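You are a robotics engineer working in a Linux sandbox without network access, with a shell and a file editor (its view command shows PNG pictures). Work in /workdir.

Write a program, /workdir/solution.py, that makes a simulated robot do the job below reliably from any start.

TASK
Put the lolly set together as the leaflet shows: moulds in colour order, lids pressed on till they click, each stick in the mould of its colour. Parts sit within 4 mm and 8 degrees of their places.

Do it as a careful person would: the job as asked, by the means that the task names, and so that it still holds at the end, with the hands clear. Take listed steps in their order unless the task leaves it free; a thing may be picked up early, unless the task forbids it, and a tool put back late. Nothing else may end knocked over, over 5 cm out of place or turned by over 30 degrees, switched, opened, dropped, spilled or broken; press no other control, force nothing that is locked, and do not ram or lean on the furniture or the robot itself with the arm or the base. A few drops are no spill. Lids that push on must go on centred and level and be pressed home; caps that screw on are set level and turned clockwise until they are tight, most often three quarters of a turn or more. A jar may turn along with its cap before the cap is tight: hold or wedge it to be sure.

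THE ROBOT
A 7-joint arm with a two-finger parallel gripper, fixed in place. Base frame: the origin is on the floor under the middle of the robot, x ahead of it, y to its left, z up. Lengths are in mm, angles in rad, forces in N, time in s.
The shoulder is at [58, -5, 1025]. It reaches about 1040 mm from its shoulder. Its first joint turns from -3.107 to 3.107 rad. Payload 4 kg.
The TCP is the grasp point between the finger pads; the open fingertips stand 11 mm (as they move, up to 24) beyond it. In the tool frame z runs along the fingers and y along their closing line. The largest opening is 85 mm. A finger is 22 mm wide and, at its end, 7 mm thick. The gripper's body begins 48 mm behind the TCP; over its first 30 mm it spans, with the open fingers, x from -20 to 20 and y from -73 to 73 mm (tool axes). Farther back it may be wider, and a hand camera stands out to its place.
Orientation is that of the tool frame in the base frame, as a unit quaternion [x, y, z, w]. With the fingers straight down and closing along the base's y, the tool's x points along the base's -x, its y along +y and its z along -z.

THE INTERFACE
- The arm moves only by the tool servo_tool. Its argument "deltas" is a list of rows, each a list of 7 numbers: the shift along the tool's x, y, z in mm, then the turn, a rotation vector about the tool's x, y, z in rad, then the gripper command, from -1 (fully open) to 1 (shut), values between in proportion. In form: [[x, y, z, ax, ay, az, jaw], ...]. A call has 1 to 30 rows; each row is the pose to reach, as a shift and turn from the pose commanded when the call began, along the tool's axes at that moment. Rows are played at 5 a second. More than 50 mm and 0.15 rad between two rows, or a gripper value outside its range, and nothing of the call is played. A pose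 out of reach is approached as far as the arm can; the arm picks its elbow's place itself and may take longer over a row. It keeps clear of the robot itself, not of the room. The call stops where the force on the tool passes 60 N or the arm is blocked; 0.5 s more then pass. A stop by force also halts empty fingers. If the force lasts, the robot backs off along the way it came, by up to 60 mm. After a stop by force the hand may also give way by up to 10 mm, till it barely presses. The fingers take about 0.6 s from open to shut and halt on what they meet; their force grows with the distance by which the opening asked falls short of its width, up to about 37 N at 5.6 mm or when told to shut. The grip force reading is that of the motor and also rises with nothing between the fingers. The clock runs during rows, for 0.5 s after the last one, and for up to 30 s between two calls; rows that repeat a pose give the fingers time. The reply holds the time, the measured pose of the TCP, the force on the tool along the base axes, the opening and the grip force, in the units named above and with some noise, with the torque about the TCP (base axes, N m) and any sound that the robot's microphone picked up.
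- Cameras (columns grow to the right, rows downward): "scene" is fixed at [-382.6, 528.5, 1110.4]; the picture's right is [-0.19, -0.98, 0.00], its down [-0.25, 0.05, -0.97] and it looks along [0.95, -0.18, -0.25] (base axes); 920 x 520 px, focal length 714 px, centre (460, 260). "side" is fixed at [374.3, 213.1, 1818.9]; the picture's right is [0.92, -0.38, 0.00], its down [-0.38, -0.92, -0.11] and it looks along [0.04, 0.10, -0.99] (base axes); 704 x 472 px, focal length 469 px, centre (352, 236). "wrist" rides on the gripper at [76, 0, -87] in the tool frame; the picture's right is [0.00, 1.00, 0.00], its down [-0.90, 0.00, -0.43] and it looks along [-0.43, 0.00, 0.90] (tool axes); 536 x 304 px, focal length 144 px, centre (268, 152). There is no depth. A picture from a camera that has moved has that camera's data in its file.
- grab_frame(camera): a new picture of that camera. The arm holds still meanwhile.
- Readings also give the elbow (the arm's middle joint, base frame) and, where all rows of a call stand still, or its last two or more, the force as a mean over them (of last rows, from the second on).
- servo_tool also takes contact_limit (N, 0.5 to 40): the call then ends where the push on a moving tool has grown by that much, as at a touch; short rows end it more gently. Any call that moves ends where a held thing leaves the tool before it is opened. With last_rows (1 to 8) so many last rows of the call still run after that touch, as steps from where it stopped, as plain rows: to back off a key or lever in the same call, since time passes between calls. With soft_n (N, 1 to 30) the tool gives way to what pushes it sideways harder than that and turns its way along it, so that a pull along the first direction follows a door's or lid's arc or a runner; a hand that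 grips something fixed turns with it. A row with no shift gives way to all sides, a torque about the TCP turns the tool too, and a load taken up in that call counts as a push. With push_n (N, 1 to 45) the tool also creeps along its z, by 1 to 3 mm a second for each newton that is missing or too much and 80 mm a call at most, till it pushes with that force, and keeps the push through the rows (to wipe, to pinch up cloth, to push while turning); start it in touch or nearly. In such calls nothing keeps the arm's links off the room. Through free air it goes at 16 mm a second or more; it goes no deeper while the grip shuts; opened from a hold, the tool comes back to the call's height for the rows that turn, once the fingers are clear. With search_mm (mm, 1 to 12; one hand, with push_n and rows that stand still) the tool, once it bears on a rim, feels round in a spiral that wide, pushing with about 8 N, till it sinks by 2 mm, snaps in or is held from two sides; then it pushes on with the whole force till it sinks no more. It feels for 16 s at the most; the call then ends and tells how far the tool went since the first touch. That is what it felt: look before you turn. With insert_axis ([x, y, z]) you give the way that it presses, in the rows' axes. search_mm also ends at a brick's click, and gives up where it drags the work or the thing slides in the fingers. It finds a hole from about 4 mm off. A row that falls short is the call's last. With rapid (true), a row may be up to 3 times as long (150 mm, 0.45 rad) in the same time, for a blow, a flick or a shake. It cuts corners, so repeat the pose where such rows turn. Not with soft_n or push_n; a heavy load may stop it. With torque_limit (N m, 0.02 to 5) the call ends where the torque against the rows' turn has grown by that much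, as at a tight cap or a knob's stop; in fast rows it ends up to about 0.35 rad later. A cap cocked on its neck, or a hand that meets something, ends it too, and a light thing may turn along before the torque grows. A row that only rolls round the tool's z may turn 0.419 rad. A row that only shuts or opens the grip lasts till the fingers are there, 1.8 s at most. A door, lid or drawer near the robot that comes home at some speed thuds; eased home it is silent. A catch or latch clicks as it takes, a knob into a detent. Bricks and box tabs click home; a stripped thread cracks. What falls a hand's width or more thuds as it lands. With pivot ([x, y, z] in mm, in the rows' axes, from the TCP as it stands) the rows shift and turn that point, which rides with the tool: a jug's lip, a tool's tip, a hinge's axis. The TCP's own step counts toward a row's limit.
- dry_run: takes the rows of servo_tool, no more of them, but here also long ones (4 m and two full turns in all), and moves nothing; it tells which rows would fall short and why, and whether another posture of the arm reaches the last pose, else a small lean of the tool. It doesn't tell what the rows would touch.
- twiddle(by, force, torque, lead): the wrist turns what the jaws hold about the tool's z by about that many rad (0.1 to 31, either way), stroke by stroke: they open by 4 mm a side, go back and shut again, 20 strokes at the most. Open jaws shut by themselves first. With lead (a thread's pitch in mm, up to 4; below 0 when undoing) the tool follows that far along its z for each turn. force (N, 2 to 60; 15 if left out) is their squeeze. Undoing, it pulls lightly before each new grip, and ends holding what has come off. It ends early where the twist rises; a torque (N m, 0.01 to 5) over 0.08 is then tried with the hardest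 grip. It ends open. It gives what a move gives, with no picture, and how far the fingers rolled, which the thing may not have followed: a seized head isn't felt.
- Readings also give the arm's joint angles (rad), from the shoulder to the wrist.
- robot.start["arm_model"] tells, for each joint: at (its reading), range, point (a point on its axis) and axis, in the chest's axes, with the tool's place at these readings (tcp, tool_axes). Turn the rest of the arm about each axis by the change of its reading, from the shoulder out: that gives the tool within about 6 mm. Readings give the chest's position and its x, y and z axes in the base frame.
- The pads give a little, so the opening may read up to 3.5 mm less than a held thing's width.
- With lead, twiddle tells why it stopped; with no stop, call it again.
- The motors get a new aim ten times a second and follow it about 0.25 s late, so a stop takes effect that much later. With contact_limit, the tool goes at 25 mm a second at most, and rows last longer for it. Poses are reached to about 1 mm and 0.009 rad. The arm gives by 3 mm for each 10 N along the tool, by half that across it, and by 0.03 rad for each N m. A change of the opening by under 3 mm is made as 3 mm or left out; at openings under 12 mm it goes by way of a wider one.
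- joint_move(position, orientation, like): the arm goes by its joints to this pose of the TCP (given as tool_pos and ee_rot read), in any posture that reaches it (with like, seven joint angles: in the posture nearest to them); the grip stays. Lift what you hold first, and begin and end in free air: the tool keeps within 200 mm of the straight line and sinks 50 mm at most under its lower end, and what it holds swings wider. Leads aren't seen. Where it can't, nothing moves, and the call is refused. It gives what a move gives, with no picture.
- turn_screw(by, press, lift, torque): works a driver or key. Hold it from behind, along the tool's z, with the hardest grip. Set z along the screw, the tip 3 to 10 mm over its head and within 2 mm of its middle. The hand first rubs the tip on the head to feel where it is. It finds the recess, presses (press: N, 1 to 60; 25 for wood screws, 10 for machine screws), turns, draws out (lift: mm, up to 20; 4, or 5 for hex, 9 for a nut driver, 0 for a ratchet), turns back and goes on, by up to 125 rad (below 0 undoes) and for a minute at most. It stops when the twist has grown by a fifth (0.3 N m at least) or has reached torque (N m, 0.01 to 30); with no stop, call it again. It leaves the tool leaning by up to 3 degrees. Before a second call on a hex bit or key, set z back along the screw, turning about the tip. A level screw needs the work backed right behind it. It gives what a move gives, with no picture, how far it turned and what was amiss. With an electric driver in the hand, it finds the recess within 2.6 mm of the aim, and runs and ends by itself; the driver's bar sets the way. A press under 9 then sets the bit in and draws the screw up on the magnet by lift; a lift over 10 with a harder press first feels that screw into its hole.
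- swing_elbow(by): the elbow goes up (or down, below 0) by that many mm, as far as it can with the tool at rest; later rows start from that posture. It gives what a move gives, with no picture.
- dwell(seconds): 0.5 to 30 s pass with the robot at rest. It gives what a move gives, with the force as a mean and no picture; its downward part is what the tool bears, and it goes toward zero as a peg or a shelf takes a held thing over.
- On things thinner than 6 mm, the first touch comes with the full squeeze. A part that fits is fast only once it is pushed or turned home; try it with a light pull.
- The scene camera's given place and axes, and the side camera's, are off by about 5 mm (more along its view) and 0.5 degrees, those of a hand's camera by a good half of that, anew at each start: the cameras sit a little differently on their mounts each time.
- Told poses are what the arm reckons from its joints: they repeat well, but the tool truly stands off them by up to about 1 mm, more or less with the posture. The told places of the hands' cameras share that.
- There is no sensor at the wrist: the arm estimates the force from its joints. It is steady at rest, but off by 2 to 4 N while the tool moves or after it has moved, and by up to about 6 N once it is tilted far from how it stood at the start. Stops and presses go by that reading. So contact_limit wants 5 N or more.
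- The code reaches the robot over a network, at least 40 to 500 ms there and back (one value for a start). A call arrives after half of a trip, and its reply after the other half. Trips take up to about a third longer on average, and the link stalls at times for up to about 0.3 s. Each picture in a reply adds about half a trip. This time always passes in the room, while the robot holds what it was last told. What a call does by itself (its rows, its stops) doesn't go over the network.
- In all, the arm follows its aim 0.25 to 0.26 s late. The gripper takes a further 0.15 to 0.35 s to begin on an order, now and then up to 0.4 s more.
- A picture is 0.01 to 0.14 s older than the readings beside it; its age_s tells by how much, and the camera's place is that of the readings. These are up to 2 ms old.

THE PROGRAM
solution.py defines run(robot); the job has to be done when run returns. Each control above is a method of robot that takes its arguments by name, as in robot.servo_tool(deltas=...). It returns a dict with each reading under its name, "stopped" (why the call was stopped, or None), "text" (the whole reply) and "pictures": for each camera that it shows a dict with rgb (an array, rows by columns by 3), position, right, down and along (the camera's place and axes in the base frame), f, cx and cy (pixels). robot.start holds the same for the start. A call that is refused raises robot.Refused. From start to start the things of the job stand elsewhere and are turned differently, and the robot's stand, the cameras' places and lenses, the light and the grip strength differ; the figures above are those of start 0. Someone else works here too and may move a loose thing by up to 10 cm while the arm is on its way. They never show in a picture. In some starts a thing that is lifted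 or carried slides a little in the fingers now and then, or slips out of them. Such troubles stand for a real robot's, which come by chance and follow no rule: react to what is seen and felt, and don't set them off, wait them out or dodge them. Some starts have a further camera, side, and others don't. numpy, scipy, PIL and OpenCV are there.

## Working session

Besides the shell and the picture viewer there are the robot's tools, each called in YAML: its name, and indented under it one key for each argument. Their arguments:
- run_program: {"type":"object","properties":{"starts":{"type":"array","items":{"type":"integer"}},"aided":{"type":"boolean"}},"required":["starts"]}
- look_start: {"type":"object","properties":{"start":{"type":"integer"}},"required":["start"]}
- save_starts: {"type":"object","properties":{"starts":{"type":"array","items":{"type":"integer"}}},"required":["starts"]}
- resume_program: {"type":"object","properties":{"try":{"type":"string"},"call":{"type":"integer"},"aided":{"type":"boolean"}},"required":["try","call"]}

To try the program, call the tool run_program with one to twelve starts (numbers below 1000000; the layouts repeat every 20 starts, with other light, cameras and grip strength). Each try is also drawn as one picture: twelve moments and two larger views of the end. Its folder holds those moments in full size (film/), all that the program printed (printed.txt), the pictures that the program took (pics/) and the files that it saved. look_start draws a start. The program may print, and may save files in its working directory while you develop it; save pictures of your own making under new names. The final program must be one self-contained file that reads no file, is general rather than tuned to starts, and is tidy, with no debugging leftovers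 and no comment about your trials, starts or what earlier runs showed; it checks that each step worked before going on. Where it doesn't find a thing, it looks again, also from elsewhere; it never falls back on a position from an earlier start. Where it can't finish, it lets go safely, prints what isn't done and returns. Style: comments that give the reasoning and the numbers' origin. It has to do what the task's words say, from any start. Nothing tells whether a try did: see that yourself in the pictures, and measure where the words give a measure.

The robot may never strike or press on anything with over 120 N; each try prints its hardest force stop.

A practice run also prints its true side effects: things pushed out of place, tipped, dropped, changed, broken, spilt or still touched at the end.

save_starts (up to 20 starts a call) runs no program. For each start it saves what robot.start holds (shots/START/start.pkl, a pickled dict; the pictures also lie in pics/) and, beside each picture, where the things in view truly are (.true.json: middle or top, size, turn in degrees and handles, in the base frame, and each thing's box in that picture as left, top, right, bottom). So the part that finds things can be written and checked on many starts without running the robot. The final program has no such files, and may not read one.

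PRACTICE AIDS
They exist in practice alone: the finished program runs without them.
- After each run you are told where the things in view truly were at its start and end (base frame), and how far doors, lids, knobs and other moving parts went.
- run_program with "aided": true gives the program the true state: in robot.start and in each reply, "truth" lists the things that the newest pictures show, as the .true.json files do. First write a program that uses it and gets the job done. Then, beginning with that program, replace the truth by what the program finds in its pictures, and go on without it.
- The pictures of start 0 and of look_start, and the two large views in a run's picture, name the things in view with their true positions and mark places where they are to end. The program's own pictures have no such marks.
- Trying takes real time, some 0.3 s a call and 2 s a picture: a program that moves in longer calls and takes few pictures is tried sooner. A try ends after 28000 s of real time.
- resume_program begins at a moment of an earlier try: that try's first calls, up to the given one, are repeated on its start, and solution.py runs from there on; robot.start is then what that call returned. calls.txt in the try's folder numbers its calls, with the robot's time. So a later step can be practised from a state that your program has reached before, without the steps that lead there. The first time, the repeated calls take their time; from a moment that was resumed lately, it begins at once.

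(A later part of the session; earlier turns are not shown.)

```bash
cd /workdir && cat src/f_scene.py && cat dev_tail.py res.py cl.py t_ab.py
```

```text
# ----------------------------------------------------------------------------
# What stands where
# ----------------------------------------------------------------------------

def settled(place):
    """A fit that is within 5 degrees of upright is taken to stand flat."""
    return flat_pose(*place[:3, 3], yaw_of(place)) if tilt_of(place) < 0.09 else place


def facing(place, like):
    """Things that look alike both ways round are taken the way that is nearer to `like`."""
    return place if place[:3, 0] @ like[:3, 0] > 0 else place @ HALF_TURN


class Scene:
    """Everything on the table, as the hand camera has seen it."""

    def __init__(self, robot, arm):
        self.robot, self.arm, self.kin = robot, arm, arm.kin
        picture = robot.start["pictures"]["wrist"]
        self.gain = white_balance(picture["rgb"])
        self.told = inverse(arm.at) @ camera_pose(picture)
        self.mount = self.told
        self.rack = Thing("rack", RACK)
        self.moulds = [Thing(f"{colour} mould", MOULD, k) for k, colour in enumerate(COLOURS)]
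        self.sticks = [Thing(f"{colour} stick", STICK, k) for k, colour in enumerate(COLOURS)]
        self.lids = [Thing("lid", LID) for _ in COLOURS]
        self.fixtures, self.slots = [], []
        self.table = self.rim = None
        self.held, self.in_hand = None, None  # the part in the hand, and its pose in the tool frame
        self.as_taken, self.swing = None, 0.0  # that pose before any picture, and how far its tilt may be off
        self.bearing = self.kin.bearing(arm.at[:3, 3])

    def parts(self):
        return self.moulds + self.sticks + self.lids

    def things(self, *skip):
        """All that has a known place, but for what the hand holds."""
        return [thing for thing in self.fixtures + [self.rack] + self.parts()
                if thing.pose is not None and thing is not self.held and thing not in skip]

    def seat(self, shape, index):
        """Where a part of that shape belongs at that hole."""
        return self.rack.pose @ shift(PITCH * (index - 2), 0, KINDS[shape].seat)

    def seated(self, shape, index):
        """The part of that shape which is home at that hole, or None."""
        return next((part for part in self.parts() if part.shape is shape and part.hole == index), None)

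    def load(self):
        return [Solid(carry(self.in_hand, s.corners)) for s in self.held.shape.solids] if self.held else []

    def move_rack(self, place):
        for part in self.parts():
            if part.hole is not None:
                part.pose = place @ inverse(self.rack.pose) @ part.pose
        self.rack.pose = place

    def look(self):
        reply = self.robot.grab_frame(camera="wrist")
        self.arm.listen(reply)
        picture = reply["pictures"]["wrist"]
        # The picture's axes have more digits than the arm's quaternion.
        tool = pose(camera_pose(picture)[:3, :3] @ self.told[:3, :3].T, self.arm.at[:3, 3])
        return View(picture, self.gain, tool, self.arm.width, self.mount, self.load())

    def look_from(self, tool):
        self.arm.fly_high(tool, max(self.arm.aim[2, 3], tool[2, 3]))
        return self.look()

    # --- the first look round

    def find_table(self):
        """Turns toward the middle of the wood, then gets its height from three pictures."""
        top = max(self.arm.at[2, 3], self.kin.shoulder[2] + 65)
        for attempt in range(10):
            view = self.look_from(self.kin.stance(self.kin.around(self.bearing, 450, top), 0.3))
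            # Other furniture is wooden too, but farther off than the table's own patches lie apart.
            wood = ndimage.binary_opening(view.framed[1:-1, 1:-1] == WOOD)
            wood &= largest_patch(ndimage.binary_dilation(wood, iterations=20))
            wood = view.on_plane(np.argwhere(wood)[:, ::-1], top - 350)
            wood = wood[norm(wood[:, :2] - self.kin.shoulder[:2], axis=1) < 850]
            if len(wood) < 1500:  # no table this way; go on round, within the first joint's range
                self.bearing = wrap(self.bearing + 1.1) * 0.9
                continue
            off = np.percentile(wrap(self.kin.bearing(wood) - self.bearing), (2, 98)).mean()
            self.bearing += off
            if abs(off) < 0.1 + 0.03 * attempt:
                break
        else:
            raise Trouble("no table in sight")
        sides = [self.look_from(self.kin.stance(self.kin.around(self.bearing + side, 450, top), 0.3))
                 for side in (0.4, -0.4)]
        # The mats, 8 mm thick, pull the estimate up by about half of that.
        self.table = table_height([sides[0], view, sides[1]], self.kin, self.bearing, top) - 5
        self.area = self.kin.around(*np.meshgrid(self.bearing + np.linspace(-1.15, 1.15, 9), (300, 960)),
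                                    np.zeros((2, 9))).reshape(3, -1).T

    def tour(self, skew=0.0):
        """Pictures from an inner and an outer arc, high enough to carry a part over all others."""
        stops = [(side, 420, 0.2) for side in (-0.75, 0, 0.75)]
        stops += [(side, 630, 0.42) for side in (0.7, 0.35, 0, -0.35, -0.7)]
        height = self.table + (280 if self.held else 245)
        return [self.look_from(self.kin.stance(self.kin.around(self.bearing + side + skew, radius, height), lean))
                for side, radius, lean in stops]

    def circle(self, thing):
        """Pictures all round a thing. The hand leans differently in each, which is what
        tells how far along the fingers the camera sits."""
        bearing, views = self.kin.bearing(thing.pose[:3, 3]), []
        radius = np.clip(norm(thing.pose[:2, 3] - self.kin.shoulder[:2]), 380, 650)
        spot = self.kin.around(bearing, radius, self.table + (280 if self.held else 200))
        for heading, roll in ((-2.0, 0.4), (-0.7, -0.4), (0.7, 0.4), (2.0, -0.4)):
            level = hand_pose(spot, bearing + np.pi + heading)
            for lean in (roll, -roll, 0):
                tool = level @ shift(-15, 0, 70) @ turn(lean, 0, 0) @ shift(0, 0, -70)
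                if self.kin.reaches(tool):
                    views.append(self.look_from(tool))
                    break
        return views

    def fit_rack(self, views, start, reaches, mount_spread=1e-3):
        """Fits the rack's place and, as far as asked, how the camera sits on the hand.
        That is off by some 3 mm and 0.005 rad from what is told."""
        def place(x, view):
            return view.eye @ inverse(nudge(x[4:])) @ view.back @ start @ flat_pose(*x[:4])

        spread = np.r_[4, 4, 4, 0.03, np.array([3, 3, 4, 0.006, 0.006, 0.006]) * mount_spread]
        seated = [part for part in self.parts() if part.hole is not None]
        carried = [(start @ inverse(self.rack.pose) @ part.pose, part.shape.solids) for part in seated]
        fit = Fit(RACK, GREY, views, place, spread, carried, reaches)
        fit.pose = start @ flat_pose(*fit.x[:4])
        return fit

    def search_rack(self, views):
        guesses = Plan(views, self.area).outline(RACK, self.table + 33, 4, 35)
        return max((self.fit_rack(nearest_views(views, guess, 5), guess, (5, 4, 3, 2), 0.5) for _, guess in guesses),
                   key=lambda fit: fit.support)

    def calibrate(self, views):
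        for reaches in ((5, 4, 3, 2), (2, 1.5, 1.2), (1.2, 1.2)):
            fit = self.fit_rack(views, self.rack.pose, reaches, 1.0)
            self.rack.pose, self.mount = fit.pose, self.mount @ nudge(fit.x[4:])
            for view in views:
                view.set_mount(self.mount)
        self.table = self.rack.pose[2, 3] - 33
        return fit.support

    def badge_side(self, views):
        """Above 0 if the dark badge, 60 x 8 mm on the base plate, is on the rack's -y side."""
        votes = []
        for side in (-1, 1):
            contrasts = []
            for view in views:
                levels = []
                for spans in (((-24, 24),), ((-60, -38), (38, 60))):
                    xs = np.concatenate([np.linspace(*span, 12) for span in spans])
                    points = carry(self.rack.pose, [(x, side * y, -24.5) for x in xs for y in (33.5, 35, 36.5)])
                    seen = (view.labels(points) != HAND) & ~hidden(view.eye[:3, 3], points, bodies([self.rack]))
                    if seen.mean() > 0.8:
                        levels.append(np.median(sample(view.whiteness, view.pixels(points[None, seen]))))
                if len(levels) == 2:
                    contrasts.append(levels[1] - levels[0])
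            votes.append(np.median(contrasts) if contrasts else 0.0)
        return votes[0] - votes[1]

    def find_fixtures(self, plan):
        wood = plan.wood(self.table + 4)
        score, place = find_leaflet(plan, wood, self.table, self.bearing)
        self.fixtures = [Thing("leaflet", LEAFLET, place=place)] * bool(score > 0.65)
        for thing in self.fixtures:
            wood[thing.distance(plan.level(self.table + 0.5)) < 1] = 0
        for score, place in plan.patch(-wood, MAT.solids[0], 16, np.arange(0, np.pi, 0.035), self.table, 2, 230):
            if score > 0.9:
                fit = fit_pose(MAT, GREY, nearest_views(plan.views, place, 6), place, (4, 0.01, 1e-4, 0.03))
                self.fixtures.append(Thing("mat", MAT, place=fit.pose))
        self.fixtures += [Thing("holder", HOLDER, place=place)
                          for score, place in plan.outline(HOLDER, self.table) if score > 0.45]
        top = [plan.xy[largest_patch(wood > 0.5)]]
        top += [thing.corners()[:, :2] for thing in self.fixtures if thing.shape is MAT]
        outline = cv2.approxPolyDP(cv2.convexHull(np.vstack(top).astype(np.float32)), 5, True)
        self.rim = ConvexHull(outline[:, 0]).equations

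    def off_table(self, points):
        """How far beyond the table's edge, below 0 on it."""
        return (points[..., :2] @ self.rim[:, :2].T + self.rim[:, 2]).max(-1)

    def allowed(self, points):
        """Where a part can be: on the table, and not in the leaflet with its coloured drawings."""
        result = self.off_table(points) < 45
        for thing in self.fixtures:
            if thing.shape is LEAFLET:
                result &= thing.distance(points) > 8
        return result

    def over_rack(self, points):
        return RACK.hull.distance(carry(inverse(self.rack.pose), points) * [1, 1, 0]) < 8

    def find_block(self):
        """The block lies along the row of upright sticks, which stand 47 mm apart in it."""
        spots = np.array([stick.pose[:3, 3] for stick in self.things() if stick.shape is STICK
                          and tilt_of(stick.pose) < 0.2 and not self.over_rack(stick.pose[:3, 3])])
        best = 2
        for a in spots:
            for b in spots:
                for index in range(5) if norm(b - a) > 40 else ():
                    block = flat_pose(*a[:2], self.table, np.arctan2(*(b - a)[1::-1])) @ shift(47 * (2 - index), 0, 0)
                    slots = [block @ shift(47 * k, 0, 60.5) for k in range(-2, 3)]
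                    filled = sum(np.exp(-(norm(spots - slot[:3, 3], axis=1).min() / 6) ** 2) for slot in slots)
                    if filled > best:
                        best, found = filled, (block, slots)
        if best > 2:
            self.fixtures = [thing for thing in self.fixtures if thing.shape is not BLOCK]
            self.fixtures.append(Thing("block", BLOCK, place=found[0]))
            self.slots = found[1]

    def first_survey(self):
        self.find_table()
        for skew in (0, 0.15, -0.15):
            views = self.tour(skew)
            self.rack.pose = self.search_rack(views).pose
            views += self.circle(self.rack)
            support, badge = self.calibrate(views), self.badge_side(views)
            if support > 0.5 and abs(badge) > 0.2:
                break
        else:
            raise Trouble("the rack or its badge can't be made out")
        if badge < 0:
            self.rack.pose = self.rack.pose @ HALF_TURN
        plan = Plan(views, self.area)
        self.find_fixtures(plan)
        self.find_parts(plan)
        self.find_block()
        self.find_parts(plan)
        self.look_closer([part for part in self.parts() if part.pose is not None and tilt_of(part.pose) > 0.6], views)

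    # --- finding the parts, at first and whenever one has moved

    def fit_near(self, thing, views, guess, spread=(2, 1.5, 0.03, 0.05), reaches=(3, 2, 1.5)):
        return fit_pose(thing.shape, thing.label, nearest_views(views, guess) or views[-1:], guess, spread,
                        bodies(self.things(thing)), reaches)

    def confirm(self, part, views, guess):
        """The part's fit near the guess, if it is there."""
        fit = self.fit_near(part, views, guess)
        LOG('confirm', part.name, len(views), fit)
        return fit if fit.seen > 20 and fit.support > (0.5 if part.shape is LID else 0.38) else None

    def gone(self, thing, views):
        """True only if the pictures show its place well, and without it."""
        fit = self.fit_near(thing, views, thing.pose, reaches=(2, 1.5))
        LOG('gone', thing.name, len(views), fit)
        return fit.seen > 30 and fit.support < 0.15

    def check(self, view, trusted=()):
        """Someone else works here too: all that the picture shows nearby must still be in place."""
        for thing in self.things(*self.fixtures, *trusted):
            if thing.hole is None and norm(thing.pose[:3, 3] - view.eye[:3, 3]) < 320 and self.gone(thing, [view]):
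                raise Trouble(f"the {thing.name} has been moved")

    def find_parts(self, plan):
        """Returns the parts that had to be searched for and were found."""
        loose = [part for part in self.parts() if part.hole is None and part is not self.held]
        for part in loose:
            guesses = [part.pose] if part.pose is not None else []
            if part.shape is STICK:  # it may stand in a slot of the block or of a lid
                slots = self.slots + [self.seat(STICK, lid.hole) for lid in self.lids if lid.hole is not None]
                guesses = [slot for slot in slots if not guesses or norm((slot - guesses[0])[:3, 3]) < 25] + guesses
            fits = [fit for fit in (self.confirm(part, plan.views, guess) for guess in guesses) if fit]
            part.pose = settled(fits[0].pose) if fits else None
        lost = [part for part in loose if part.pose is None]
        space = ColourSpace(plan, self.table, self.allowed) if any(part.shape is not LID for part in lost) else None
        for part in lost:
            fit = space.find(part, self.things()) if part.shape is not LID else None
            part.pose = settled(fit.pose) if fit and fit.support > 0.22 else None
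        # A lid that has slipped may also lie on the rack's plate or on the moulds' rims.
        for floor, allowed in ((0, self.allowed), (59, self.over_rack), (93, self.over_rack)):
            lids = [part for part in lost if part.shape is LID and part.pose is None]
            if lids and (floor == 0 or self.seated(MOULD, 0)):
                for lid, fit in zip(lids, find_lids(plan, self.table + floor, allowed, self.things(), len(lids))):
                    lid.pose = settled(fit.pose)
        return [part for part in lost if part.pose is not None]

    def look_closer(self, parts, views):
        """From afar, a part that lies or leans is easily taken the wrong way round."""
        for part in parts[:3]:
            views = views + self.circle(part)
            part.pose = None
        if parts:
            self.find_parts(Plan(views, self.area))

    def survey(self, skew):
        """Looks round again, after something has moved or dropped."""
        views = self.tour(skew)
        fit = self.fit_rack(nearest_views(views, self.rack.pose, 5), self.rack.pose, (3, 2, 1.5))
        LOG('survey rack', '', len(views), fit)
        if fit.support < 0.35:
            fit = max(fit, self.search_rack(views), key=lambda f: f.support)
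        self.move_rack(facing(fit.pose, self.rack.pose))
        for index, shape in product(range(5), (STICK, LID, MOULD)):
            # What bears a part that is in place is there too, though little of it may show.
            part, above = self.seated(shape, index), self.seated({MOULD: LID, LID: STICK}.get(shape), index)
            if part and not above and self.gone(part, views):
                part.hole = None
        found = self.find_parts(Plan(views, self.area))
        self.look_closer([part for part in found if part.shape is LID or tilt_of(part.pose) > 0.1], views)
        self.find_block()

    def fit_in_hand(self, view, doubtful=False):
        """Updates how the held part sits between the pads; tells whether it has slid.
        The pads fix three of its freedoms. One picture tells the other three apart only
        poorly, so a freer explanation has to be clearly the better one."""
        bare, part = copy(view), self.held
        bare.hand = view.fingers
        down = -view.tool[2, :3] * [1, 0, 1]

        def attempt(start, play, swing, sink, reaches=(5, 4, 3, 2, 1.5, 1.2)):
            def place(x, _=None):
                return shift(*down * x[6] + [0, 0, 10]) @ nudge(x) @ shift(0, 0, -10) @ start

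            fit = Fit(part.shape, part.label, [bare], lambda x, v: v.tool @ place(x),
                      (play, 0.3, play, 0.008, swing, 0.012, sink), (), reaches)
            fit.pose = place(fit.x)
            return fit

        def better(old, new, margin):
            LOG('hand', part.name, old, '|', new)
            wins = new.support > max(old.support + margin, 0.4) and new.support * new.seen >= old.support * old.seen
            return new if wins else old

        steady = attempt(self.as_taken, 0.5, self.swing, 0.3, (2.5, 1.5, 1.2))
        best = sunk = better(steady, attempt(self.as_taken, 0.5, self.swing, 5), 0.07)
        # A stick shows little but its thin blade, which looks much the same at any swing.
        if part.shape is not STICK or doubtful or best.support < 0.15:
            margin = 0.2 if part.shape is STICK else 0.07
            best = better(best, attempt(self.in_hand, 5, 0.2, 0.3), margin)
            if best.support < 0.4:
                for x, z, swing in product((0, -6, 6), (0, 7, 14), (0, -0.25, 0.25, -0.5, 0.5)):
                    start = shift(x, 0, z + 10) @ turn(0, swing, 0) @ shift(0, 0, -10) @ self.in_hand
                    best = better(best, attempt(start, 5, 0.2, 0.3, (5, 3, 2, 1.2)), margin)
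        if best.support < 0.25:
            return False
        change, self.in_hand = inverse(self.in_hand) @ best.pose, best.pose
        if best is not steady:
            self.as_taken, self.swing = best.pose, self.swing if best is sunk else 0.03
        return norm(change[:3, 3]) > 3 or norm(rotvec(change)) > 0.06


import pickle as _pk, time as _tm
_L=[]; _N=[0]
def LOG(*a):
    def f(x):
        if isinstance(x,Fit): return 'sup %.2f seen %.0f x %s'%(x.support,x.seen,np.array2string(x.x,precision=2,suppress_small=True,max_line_width=200))
        if isinstance(x,np.ndarray): return np.array2string(x,precision=1,suppress_small=True)
        return str(x)
    _L.append('%d '%_N[0]+' '.join(map(f,a)))
    if a[0]=='trouble' and not isinstance(a[1],Trouble):
        import traceback; _L.append(traceback.format_exc()); print(traceback.format_exc()[-600:])
class _Rec:
    def __init__(s, r): s.r=r; s.start=r.start; s.Refused=r.Refused; s.log=[('start',{},r.start)]
    def __getattr__(s, n):
        f=getattr(s.r,n)
        def g(**k):
            rep=f(**k); s.log.append((n,k,rep)); _N[0]+=1
            extra=[l for l in rep['text'].splitlines() if l.startswith('heard')]
            if rep['stopped'] and 'force' not in rep['stopped'] or extra: LOG('  reply',rep['stopped'],extra)
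            return rep
        return g
_run=run
def run(robot):
    rec=_Rec(robot)
    try: _run(rec)
    finally:
        open('log.txt','w').write('\n'.join(_L)+'\n'); _pk.dump(rec.log,open('log.pkl','wb'))
"""res.py RUNPREFIX: short digest of each try's log"""
import sys,glob,re,pickle
for d in sorted(glob.glob(f'runs/{sys.argv[1]}*')):
    try: T=open(d+'/log.txt').read().splitlines()
    except OSError: continue
    ins=[l for l in T if ' insert ' in l]; bad=[l for l in ins if '(0, 0)' not in l or float(l.split(') ')[1].split()[0])>3.5]
    print(d[5:],'inserts',len(ins),'snaps',sum('snap' in l and 'reply' in l for l in T),'elbow',sum(' elbow ' in l for l in T),'presses',' '.join(l.split()[2] for l in T if l.split()[1:2]==['press']))
    for l in T:
        if l in bad or re.search('trouble|unflip|pushed|thud|Error|left the',l): print('   ',l[:130])
"""cl.py run a b : list calls a..b with pose, joints and changes in truth"""
import sys,pickle,numpy as np
from scipy.spatial.transform import Rotation as R
np.set_printoptions(precision=1,suppress=True,linewidth=200)
L=pickle.load(open(f'runs/{sys.argv[1]}/log.pkl','rb')); a,b=int(sys.argv[2]),int(sys.argv[3]); pat=sys.argv[4] if len(sys.argv)>4 else ''
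seen=set(); key=lambda t:(t['name'],tuple(round(c) for c in t['centre']),round(t['yaw']),round(t['tilt']))
old=[]
for i,(n,k,r) in enumerate(L[:b+1]):
    new=[]
    for t in r.get('truth') or []:
        kk=key(t)
        if not any(o[0]==kk[0] and np.abs(np.subtract(o[1],kk[1])).max()<2 and abs(o[2]-kk[2])<2 and abs(o[3]-kk[3])<2 for o in old[-400:]): new.append(kk); old.append(kk)
    if i<a: continue
    s=''
    if 'tool_pos' in r and n!='grab_frame':
        M=R.from_quat(r['ee_rot']).as_matrix()
        s=f"{np.array(r['tool_pos'])} z{M[:,2].round(2).tolist()} w{r['gripper_width']:.0f} F{np.array(r['force']).round()}"+(f" J{np.array(r['joint angles'])}" if 'j' in sys.argv[5:] else '')
    print(i,n[:5],len(k.get('deltas',[])) or '',k.get('contact_limit',''),s,(r['stopped'] or '')[:45] if 'stopped' in r else '',' '.join(f"\n      {x}" for x in new if pat in x[0]))
import sys,pickle,types,numpy as np
np.set_printoptions(precision=2,suppress=True,linewidth=200)
class Done(BaseException): pass
class Rep:
    class Refused(Exception): pass
    def __init__(s,L,stop=1e9): s.L=L; s.i=0; s.start=L[0][2]; s.stop=stop
    def __getattr__(s,n):
        def g(**k):
            s.i+=1
            if s.i>=len(s.L) or s.i>s.stop: raise Done
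            if s.L[s.i][0]!=n: print('diverged',s.i); raise Done
            return s.L[s.i][2]
        return g
def load(run):
    S=types.ModuleType('s'); exec(open(f'runs/{run}/solution.py').read(),S.__dict__); return S,pickle.load(open(f'runs/{run}/log.pkl','rb'))
def one(a):
    run,stop=a; S,L=load(run); R=Rep(L,stop); old=S.Job.locate; out=[]
    def locate(self,target,views):
        sc=self.scene
        if sc.held.shape is S.LID and len(views)==2:
            base=sc.seated(S.MOULD,target.index); ps=[]
            for vs in (views,views[:1],views[1:]):
                f=sc.fit_near(base,vs,base.pose,(1.5,.4,.015,.03),(3,2,1.5,1.2)); ps.append(S.carry(f.pose,[0,0,45]))
            Rm=views[1].tool[:3,:3]; d=(S.inverse(sc.as_taken)@sc.in_hand) if hasattr(sc,'as_taken') else np.eye(4)
            out.append(f'{run} {R.i} above {(ps[1]-ps[0])@Rm} hover {(ps[2]-ps[0])@Rm} inhand {(sc.in_hand-getattr(sc,"as_taken",sc.in_hand))[:3,3]}')
        return old(self,target,views)
    S.Job.locate=locate
    try: S._run(R)
    except Done: pass
    return '\n'.join(out)
if __name__=='__main__':
    from multiprocessing import Pool
    for o in Pool(2).imap(one,[('013_start2',210),('013_start3',230),('014_start17',260),('014_start19',220),('014_start4',345)]): print(o,flush=True)
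```

```bash
cd /workdir && cat src/e_find.py src/b_shapes.py
```

```text
# ----------------------------------------------------------------------------
# Finding things from several pictures, with no idea yet of where they are
# ----------------------------------------------------------------------------

class Thing:
    def __init__(self, name, shape, label=GREY, place=None):
        self.name, self.shape, self.label, self.pose = name, shape, label, place
        self.hole = None  # the hole of the rack, once the part is home there
        self.clicked = False

    def distance(self, points):
        return self.shape.distance(carry(inverse(self.pose), points))

    def corners(self):
        return carry(self.pose, self.shape.corners)


def first(pair):
    return pair[0]


def largest_patch(mask):
    patches = ndimage.label(mask)[0]
    return mask & (patches == np.bincount(patches.ravel(), mask.ravel()).argmax())


def bodies(things):
    return [(thing.pose, thing.shape.solids) for thing in things]


def intrudes(shape, place, others):
    """Whether a thing at that place would be inside another, so that the find is false.
    Rack, holder and block have holes for their own kind of part."""
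    points = carry(place, shape.skin)
    for other in others:
        if shape is LID and other.shape is RACK:
            gaps = RACK.hull.distance(carry(inverse(other.pose), points))
        elif other.shape in (MOULD, STICK) or shape is LID:
            gaps = other.distance(points)
        else:
            continue
        if (gaps < -2.5).mean() > 0.08:
            return True
    return False


def table_height(views, kin, bearing, top):
    """The level plane on which the pictures agree best about what is wood."""
    turns, radii = np.meshgrid(bearing + np.linspace(-0.9, 0.9, 120), np.linspace(300, 900, 80))
    scores = {}
    for z in np.arange(top - 600, top - 120, 4.0):
        labels = [v.labels(kin.around(turns, radii, z + 0 * radii).transpose(1, 2, 0)) for v in views]
        pairs = [((a == WOOD) & (b != HAND), (b == WOOD) & (a != HAND)) for a, b in zip(labels, labels[1:])]
        scores[z] = sum((a & b).sum() for a, b in pairs) / (sum((a | b).sum() for a, b in pairs) + 100)
    return max(scores, key=scores.get)


class Plan:
    """The table as seen from straight above, pieced together from the pictures."""

    STEP = 2.5

    def __init__(self, views, area):
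        self.views = views
        spans = [np.arange(area[:, k].min(), area[:, k].max(), self.STEP) for k in (0, 1)]
        self.xy = np.stack(np.meshgrid(*spans, indexing="ij"), -1)

    def level(self, z):
        return np.dstack([self.xy, np.full(self.xy.shape[:2], z)])

    def blend(self, z, feature):
        """The mean of feature(view, points) at that height; nearer pictures count more."""
        points, total, weights = self.level(z), 0, 0
        for view in self.views:
            weight = (view.labels(points) != HAND) * (300 / norm(points - view.eye[:3, 3], axis=2)) ** 3
            total, weights = total + weight * feature(view, points), weights + weight
        return total / (weights + 1e-4)

    def wood(self, z):
        """From 1 on bare wood to -1 off it; 0 where no picture shows the place."""
        return self.blend(z, lambda view, points: 2.0 * (view.labels(points) == WOOD) - 1)

    def edges(self, z):
        """Edges as complex numbers at twice their normal's angle, so that dark-to-light
        and light-to-dark add up (the rack is shiny) while grain and clutter cancel."""
        def feature(view, points):
            along_x, along_y = np.gradient(sample(view.tones, view.pixels(points)), axis=(0, 1))
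            slope = along_x + 1j * along_y
            return (slope ** 2).sum(2) / ((abs(slope) ** 2).sum(2) + 6.0 ** 2)
        return ndimage.gaussian_filter(self.blend(z, feature), 0.8)

    def matches(self, image, points, weights, yaws, z, count=1, apart=20.0, spin=0):
        """The best (score, pose) of a pattern of weighted points, turned and shifted."""
        size = [fft.next_fast_len(n + int(abs(points).max() * 1.5 / self.STEP)) for n in image.shape]
        spectrum = fft.fft2(image.astype(np.complex64), size)
        best, best_yaw = np.full(image.shape, -np.inf), np.zeros(image.shape)
        for yaw in yaws:
            cells = np.round(points[:, :2] @ turn(0, 0, yaw)[:2, :2].T / self.STEP).astype(int)
            kernel = np.zeros(size, np.complex64)
            np.add.at(kernel, tuple(cells.T), weights * np.exp(1j * spin * yaw))
            score = fft.ifft2(spectrum * fft.fft2(kernel).conj()).real[:image.shape[0], :image.shape[1]]
            best_yaw[score > best] = yaw
            best = np.maximum(best, score)
        found = []
        for _ in range(count):
            cell = np.unravel_index(best.argmax(), best.shape)
            found.append((best[cell], flat_pose(*self.xy[cell], z, best_yaw[cell])))
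            best[norm(self.xy - self.xy[cell], axis=2) < apart] = -np.inf
        return found

    def outline(self, shape, z, count=1, apart=20.0):
        """Places where the edges of the shape's top show, its origin being at height z."""
        top = shape.points[:, 2].max()
        upper = shape.points[:, 2] > top - 0.1
        weights = -(shape.along[upper] @ [1, 1j, 0]) ** 2 / upper.sum()
        return self.matches(self.edges(z + top), shape.points[upper], weights,
                            np.arange(0, np.pi, 0.045), z, count, apart, spin=2)

    def patch(self, image, solid, rim, yaws, z, count=1, apart=20.0):
        """Places where the image is higher under the solid than on a rim around it."""
        span = np.arange(-solid.radius - rim, solid.radius + rim, self.STEP / 2)
        points = np.stack(np.meshgrid(span, span, [0.0]), -1).reshape(-1, 3) + solid.middle
        gap = solid.distance(points)
        inner, outer = (gap < 0) & (gap > -4 * rim), (gap > 1) & (gap < rim)
        keep = inner | outer
        weights = inner / inner.sum() - outer / outer.sum()
        return self.matches(image, points[keep], weights[keep], yaws, z, count, apart)


def nearest_views(views, place, count=4):
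    """The closest pictures that have this place in frame."""
    showing = [v for v in views if v.labels(place[:3, 3]) != HAND]
    return sorted(showing, key=lambda v: norm(v.eye[:3, 3] - place[:3, 3]))[:count]


def best_fit(shape, label, views, guesses, others):
    """Fits each guess with all six freedoms, and polishes the one that meets most edges."""
    near = nearest_views(views, guesses[0])
    fits = [fit_pose(shape, label, near, guess, (6, 5, 0.12, 0.15), others, (4, 3, 2)) for guess in guesses]
    best = max(fits, key=lambda fit: fit.support)
    return fit_pose(shape, label, near, best.pose, (3, 3, 0.06, 0.06), others, (2, 1.5, 1.2))


def find_leaflet(plan, wood, table, toward):
    """Its lower edge is the one straight line of that length with wood before it and
    beside it, and none behind it. It faces the robot, give or take 0.8 rad."""
    x, y = (a.ravel() for a in np.meshgrid(np.arange(-232, 233, 2.0), np.arange(-21, 44, 2.0)))
    sheet, front = (abs(x) < 210) & (y > 0), (abs(x) < 210) & (y < 0)
    sides = (abs(x) > 212) & (y < 20)
    weights = 0.35 * front / front.sum() + 0.2 * sides / sides.sum() - 0.45 * sheet / sheet.sum()
    return plan.matches(wood, np.c_[x, y], weights, toward - np.pi / 2 + np.arange(-0.8, 0.8, 0.025), table)[0]


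def find_lids(plan, table, allowed, others, wanted):
    """Lids are small patches whiter than their surroundings. Each is then fitted lying
    flat, resting askew on a mat's edge, and as it may land after a fall."""
    white = plan.blend(table + 19, lambda view, points: sample(view.whiteness, view.pixels(points)))
    around = plan.level(table + 19)
    off_limits = ~allowed(around) | (white < 1)
    for thing in others:
        if thing.shape is HOLDER:
            off_limits |= thing.distance(around) < 4
    white = np.where(off_limits, 0, white - np.median(white[~off_limits]))
    askew = [turn(0.3 * np.cos(a), 0.3 * np.sin(a), 0) for a in np.arange(6) * np.pi / 3]
    fits = []
    for score, place in plan.patch(white, LID.solids[0], 7, np.arange(0, np.pi, 0.13), table + 13, 16, 24.0):
        if score < 0.1 or len(fits) >= wanted + 2:
            break
        if any(thing.distance(place[:3, 3] + 5 * UP) < 8 for thing in others if thing.shape is not MAT):
            continue
        guesses = [raised(place, 2), raised(place, -6)] + [place @ lean for lean in askew]
        fit = best_fit(LID, GREY, plan.views, guesses, bodies(others))
        if fit.support < 0.6:
            fallen = [raised(place, 5) @ turn(0, side * np.pi / 2, 0) for side in (1, -1)]
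            fallen += [raised(place, up) @ turn(0, np.pi, 0) for up in (2, -6)]
            fit = max(fit, best_fit(LID, GREY, plan.views, fallen, bodies(others)), key=lambda f: f.support)
        new = all(norm(fit.pose[:3, 3] - known.pose[:3, 3]) > 18 for known in fits)
        if fit.support > 0.4 and new and not intrudes(LID, fit.pose, others):
            fits.append(fit)
    return sorted(fits, key=lambda fit: -fit.support)[:wanted]


class Silhouette:
    """The blots of one colour that lie on some points, to judge poses by."""

    def __init__(self, views, label, points, radius, others):
        self.windows = []
        middle = points.mean(0)
        for view in views:
            uv = np.round(view.pixels(points)[view.labels(points) == label]).astype(int)
            if not len(uv):
                continue
            frame = view.pixels(middle + box(*[both(radius)] * 3))
            low, high = (np.clip(corner, 0, view.size).astype(int) for corner in (frame.min(0), frame.max(0) + 1))
            window = np.s_[low[1]:high[1], low[0]:high[0]]
            labels = view.framed[1:-1, 1:-1]
            blots = ndimage.label(labels == label)[0]
            blot = np.isin(blots[window], blots[uv[:, 1], uv[:, 0]])
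            # The hand hides the part; the rack or a part of another colour does so half of the time.
            screen = (labels[window] < GREY).astype(np.uint8)
            for other in others:
                if other.shape is RACK:
                    outline = view.pixels(other.corners()) - low
                    cv2.fillConvexPoly(screen, cv2.convexHull(outline.astype(np.int32)), 1)
            counted = np.select([labels[window] == HAND, (screen > 0) & ~blot], [0, 0.4], 1)
            if blot.any():
                self.windows.append((view, low, blot, blot.sum(), counted))

    def overlap(self, shape, place):
        """Intersection over union, as a mean over the pictures."""
        total = 0.0
        for view, corner, blot, area, counted in self.windows:
            drawn, local = np.zeros(blot.shape, np.uint8), view.back @ place
            for solid in shape.solids:
                outline = (view.project(carry(local, solid.corners)) - corner) * 8
                cv2.fillConvexPoly(drawn, cv2.convexHull(outline.astype(np.int32)), 1, shift=3)
            common = np.count_nonzero(drawn & blot)
            total += common / (counted[drawn > 0].sum() + area - common)
        return total / max(len(self.windows), 2)


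class ColourSpace:
    """For each small cell above the table, how many pictures show it in each colour."""

    def __init__(self, plan, table, allowed):
        self.views, self.table = plan.views, table
        self.points = np.stack([plan.level(z)[::2, ::2] for z in table + np.arange(3, 170, 5)], 2)
        self.hits = np.zeros((len(COLOURS), *self.points.shape[:3]), np.uint8)
        self.misses = np.zeros(self.points.shape[:3], np.uint8)
        for view in plan.views:
            labels = view.labels(self.points)
            self.misses += (labels == GREY) | (labels == WOOD)
            self.hits += labels == np.arange(len(COLOURS))[:, None, None, None]
        self.allowed = allowed(self.points)

    def find(self, part, others):
        """The fit of the mould or stick, or None."""
        hits = self.hits[part.label]
        clusters = ndimage.label((hits >= 2) & (hits > 2 * self.misses) & self.allowed)[0]
        fits = []
        for index in np.argsort(-np.bincount(clusters.ravel(), hits.ravel())[1:])[:4]:
            cloud = self.points[clusters == index + 1]
            for other in others:
                if other.label == part.label:
                    cloud = cloud[other.distance(cloud) > 12]
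            guesses = self.guesses(part, cloud, others) if len(cloud) >= 12 else []
            top = max(map(first, guesses), default=0)
            if top > 0.45:
                close = [place for score, place in guesses if score > top - 0.1]
                fit = best_fit(part.shape, part.label, self.views, close, bodies(others))
                if not intrudes(part.shape, fit.pose, others):
                    fits.append((top + fit.support, fit))
        return max(fits, key=first, default=(0, None))[1]

    def guesses(self, part, cloud, others):
        """Tries the part standing, upside down, lying and aslant, in many turns each.
        Each round moves the guesses in finer steps and drops the worse half."""
        shape, middle = part.shape, cloud.mean(0)
        blots = Silhouette(nearest_views(self.views, shift(*middle), 5), part.label, cloud, 70, others)
        longest = np.linalg.svd(cloud - middle, full_matrices=False)[2][0]
        slant = turn(0, 0, np.arctan2(longest[1], longest[0])) @ turn(0, np.arccos(longest[2]), 0)

        def scored(place):
            # Things don't sink into the table, and seldom rest on more than a mat.
            gap = carry(place, shape.corners)[:, 2].min() - self.table
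            return blots.overlap(shape, place) - 0.06 * (gap > 16) - 0.03 * max(-gap - 4, 0), place

        pool = []
        for angle in np.arange(12) * np.pi / 12:
            spin, over = turn(0, 0, angle), turn(0, np.pi, 0)
            lying = [spin @ spin @ turn(*axis * np.pi / 2) for axis in np.eye(3)[:2]]
            for way in [spin, over @ spin, slant @ spin, slant @ over @ spin] + lying:
                place = shift(*middle) @ way @ shift(*-shape.solids[0].middle)
                rest = raised(place, self.table + 4 - carry(place, shape.corners)[:, 2].min())
                pool.append(max(scored(place), scored(rest), key=first))
        for step, keep in ((8, 40), (4, 18), (2, 8)):
            pool = sorted(pool, key=first, reverse=True)[:keep]
            if pool[0][0] < 0.5 - step / 25:  # the wrong size altogether
                return []
            for move in np.vstack([np.eye(4), -np.eye(4)] * 2) * [step, step, step, step / 40]:
                swing = shift(*middle) @ flat_pose(*move) @ shift(*-middle)
                pool = [max(guess, scored(swing @ guess[1]), key=first) for guess in pool]
        return pool


# ----------------------------------------------------------------------------
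# Shapes. Sizes are measured from close pictures of the set and of the hand.
# A part's origin is its middle, x is its thin way, y its wide way, z up.
# ----------------------------------------------------------------------------

def box(x, y, z):
    """Corners of the box with these three (low, high) ranges."""
    return np.array([(a, b, c) for a in x for b in y for c in z], float)


def both(half):
    return (-half, half)


def ring(half_x, half_y, radius, z):
    """A level rectangle with rounded corners."""
    points = []
    for k, (sx, sy) in enumerate(((1, 1), (-1, 1), (-1, -1), (1, -1))):
        for angle in np.pi / 2 * (k + np.array([0, 0.5, 1] if radius else [0])):
            points.append((sx * (half_x - radius) + radius * np.cos(angle),
                           sy * (half_y - radius) + radius * np.sin(angle), z))
    return np.array(points)


class Solid:
    """A convex body: its corners, face planes, and edges with both faces' normals."""

    def __init__(self, *corners):
        self.corners = np.vstack(corners)
        hull = ConvexHull(self.corners)
        self.planes = np.unique(hull.equations.round(4), axis=0)
        self.middle = self.corners.mean(0)
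        self.radius = norm(self.corners - self.middle, axis=1).max()
        self.low, self.high = self.corners.min(0), self.corners.max(0)
        self.triangles = self.corners[hull.simplices]
        self.edges = []
        for face, neighbours in enumerate(hull.neighbors):
            for opposite, other in enumerate(neighbours):
                one, two = hull.equations[face, :3], hull.equations[other, :3]
                if other > face and one @ two < 0.999:
                    self.edges.append((*np.delete(self.triangles[face], opposite, 0), one, two))

    def distance(self, points):
        """Signed distance; a little short beyond edges, which errs on the safe side."""
        return (points @ self.planes[:, :3].T + self.planes[:, 3]).max(-1)

    def hides(self, eye, points):
        """Whether the sight line from the eye to each point runs through the body."""
        gap = self.planes[:, :3] @ eye + self.planes[:, 3] + 0.15  # its own edges stay in sight
        rate = (points - eye) @ self.planes[:, :3].T
        meet = -gap / np.where(abs(rate) < 1e-9, 1e-9, rate)
        enter = np.where(rate < 0, meet, 0).max(1)
        return enter < np.minimum(np.where(rate >= 0, meet, 1).min(1), 1)

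    def skin(self, spacing):
        """Points spread over the surface, corners and edges first."""
        points = [self.corners]
        for a, b, _, _ in self.edges:
            points.append(np.linspace(a, b, int(norm(b - a) / spacing) + 2))
        for a, b, c in self.triangles:
            n = int(max(norm(b - a), norm(c - a)) / spacing) + 2
            points.append([a + (b - a) * i / n + (c - a) * j / n for i in range(n) for j in range(n - i)])
        points = np.vstack(points)
        keep = np.unique(np.round(points / spacing), axis=0, return_index=True)[1]
        return np.vstack([self.corners, points[keep]])


class Shape:
    """Convex bodies, and points along their edges for matching with pictures.
    Marks are closed outlines (points, normal) on a face whose inside looks dark."""

    def __init__(self, solids, marks=(), spacing=3.0, creases=True):
        self.solids = solids
        self.corners = np.vstack([s.corners for s in solids])
        self.radius = norm(self.corners, axis=1).max()
        self.hull = Solid(self.corners)
        self.skin = np.vstack([s.skin(min(1.4 * spacing, 15)) for s in solids])
        lines = [(a, b, one, two, s.middle, creases and one @ two < 0.3, False)
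                 for s in solids for a, b, one, two in s.edges]
        for outline, normal in marks:
            lines += [(a, b, normal, normal, outline.mean(0), True, True)
                      for a, b in zip(outline, np.roll(outline, 1, 0))]
        rows = []
        for a, b, *rest in lines:
            count = int(round(norm(b - a) / spacing))
            rows += [(a + (b - a) * (k + 0.5) / count, (b - a) / norm(b - a), *rest) for k in range(count)]
        (self.points, self.along, self.face1, self.face2, self.inside,
         self.crease, self.mark) = (np.array(column) for column in zip(*rows))

    def distance(self, points):
        return np.min([s.distance(points) for s in self.solids], axis=0)


def stick_shape():
    handle = Solid(*[ring(5.6 - inset, 9.6 - inset, 3 - 0.6 * inset, z)
                     for inset, z in ((1.5, 52.5), (0, 49.5), (0, 10.5), (1.5, 7.5))])
    blade = Solid(box(both(1.4), both(5), (-48.5, 7.5)), box(both(1.4), both(2), (-52.5, 7.5)))
    return Shape([handle, blade], spacing=2.5, creases=False)


def rack_shape():
    plates = [box(both(135), both(34), (31.4, 33)), box(both(135), both(39.5), (-33, -24.5))]
    plates += [box((side * 135, side * 133.4), both(34), (-24.5, 31.4)) for side in (-1, 1)]
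    holes = [(ring(11.6, 23.7, 0, 33) + [PITCH * k, 0, 0], UP) for k in range(-2, 3)]
    return Shape([Solid(plate) for plate in plates], holes, spacing=6.0)


PITCH = 52.0
RACK = rack_shape()
MOULD = Shape([Solid(ring(11.8, 23.8, 4, 45), ring(8, 20, 4, -45))],
              [(ring(9.7, 21.7, 1.9, 45), UP)], creases=False)
LID = Shape([Solid(box(both(14.65), both(26.63), both(6.8)))], [(ring(1.9, 6.1, 0, 6.8), UP)], spacing=2.5)
STICK = stick_shape()

# Fixed things, with their origin on the table top. The leaflet's is the middle of
# its lower edge; it is an A3 sheet that leans back by 30 degrees, toward its y.
MAT = Shape([Solid(box(both(154), both(124), (0, 8)))], spacing=8.0)
HOLDER = Shape([Solid(box(both(117.5), both(29.5), (0, 20)))],
               [(ring(9.5, 21.5, 0, 20) + [47 * k, 0, 0], UP) for k in range(-2, 3)], spacing=6.0)
BLOCK = Shape([Solid(box(both(118), both(12.5), (0, 38)))], spacing=8.0)
LEAFLET = Shape([Solid(box(both(212), (0, 400), (0, 1)), box(both(212), (150, 400), (1, 262)))], spacing=30.0)


def fingertip(width):
    """How far the fingertips stand beyond the TCP: they swing on 57 mm links."""
    return 23.9 - 0.94 * (57.15 - np.sqrt(57.15 ** 2 - (width / 2 - 5) ** 2))


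@lru_cache(maxsize=None)
def hand_solids(width):
    """The hand in the tool frame. The first two bodies are the pads."""
    half, tip = width / 2, fingertip(width)
    side = [
        np.vstack([box(both(11), (half, half + 7.5), (tip - 38, tip - 3)),
                   box(both(8), (half, half + 7.5), (tip - 3, tip))]),
        box(both(8), (half + 7, half + 14.5), (tip - 45, tip - 6)),
        np.vstack([box(both(15), (half + 1, half + 15), (tip - 39, tip - 50)),
                   box(both(15), (half + 20, half + 35), (tip - 47, tip - 55)),
                   box(both(19.5), (8, 63 + 0.3 * half), (-62, -100)),
                   box(both(19.5), (half - 2, half + 10), (tip - 52, tip - 60))])]
    bodies = [corners * [1, s, 1] for corners in side for s in (1, -1)]
    bodies += [np.vstack([box(both(19), both(23), (-48, -50)), box(both(22), both(45), (-82, -100))]),
               np.vstack([ring(30, 42, 25, -92), ring(41, 41, 40, -100), ring(48, 48, 47, -340)]),
               box((-55, -20), both(20), (-128, -80)),     # a housing opposite the camera
               box((20, 104), both(19), (-132, -80)),      # the hand camera on its bracket
               box((20, 88), both(48), (-195, -148))]      # the arm's own camera housing
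    return [Solid(corners) for corners in bodies]
```

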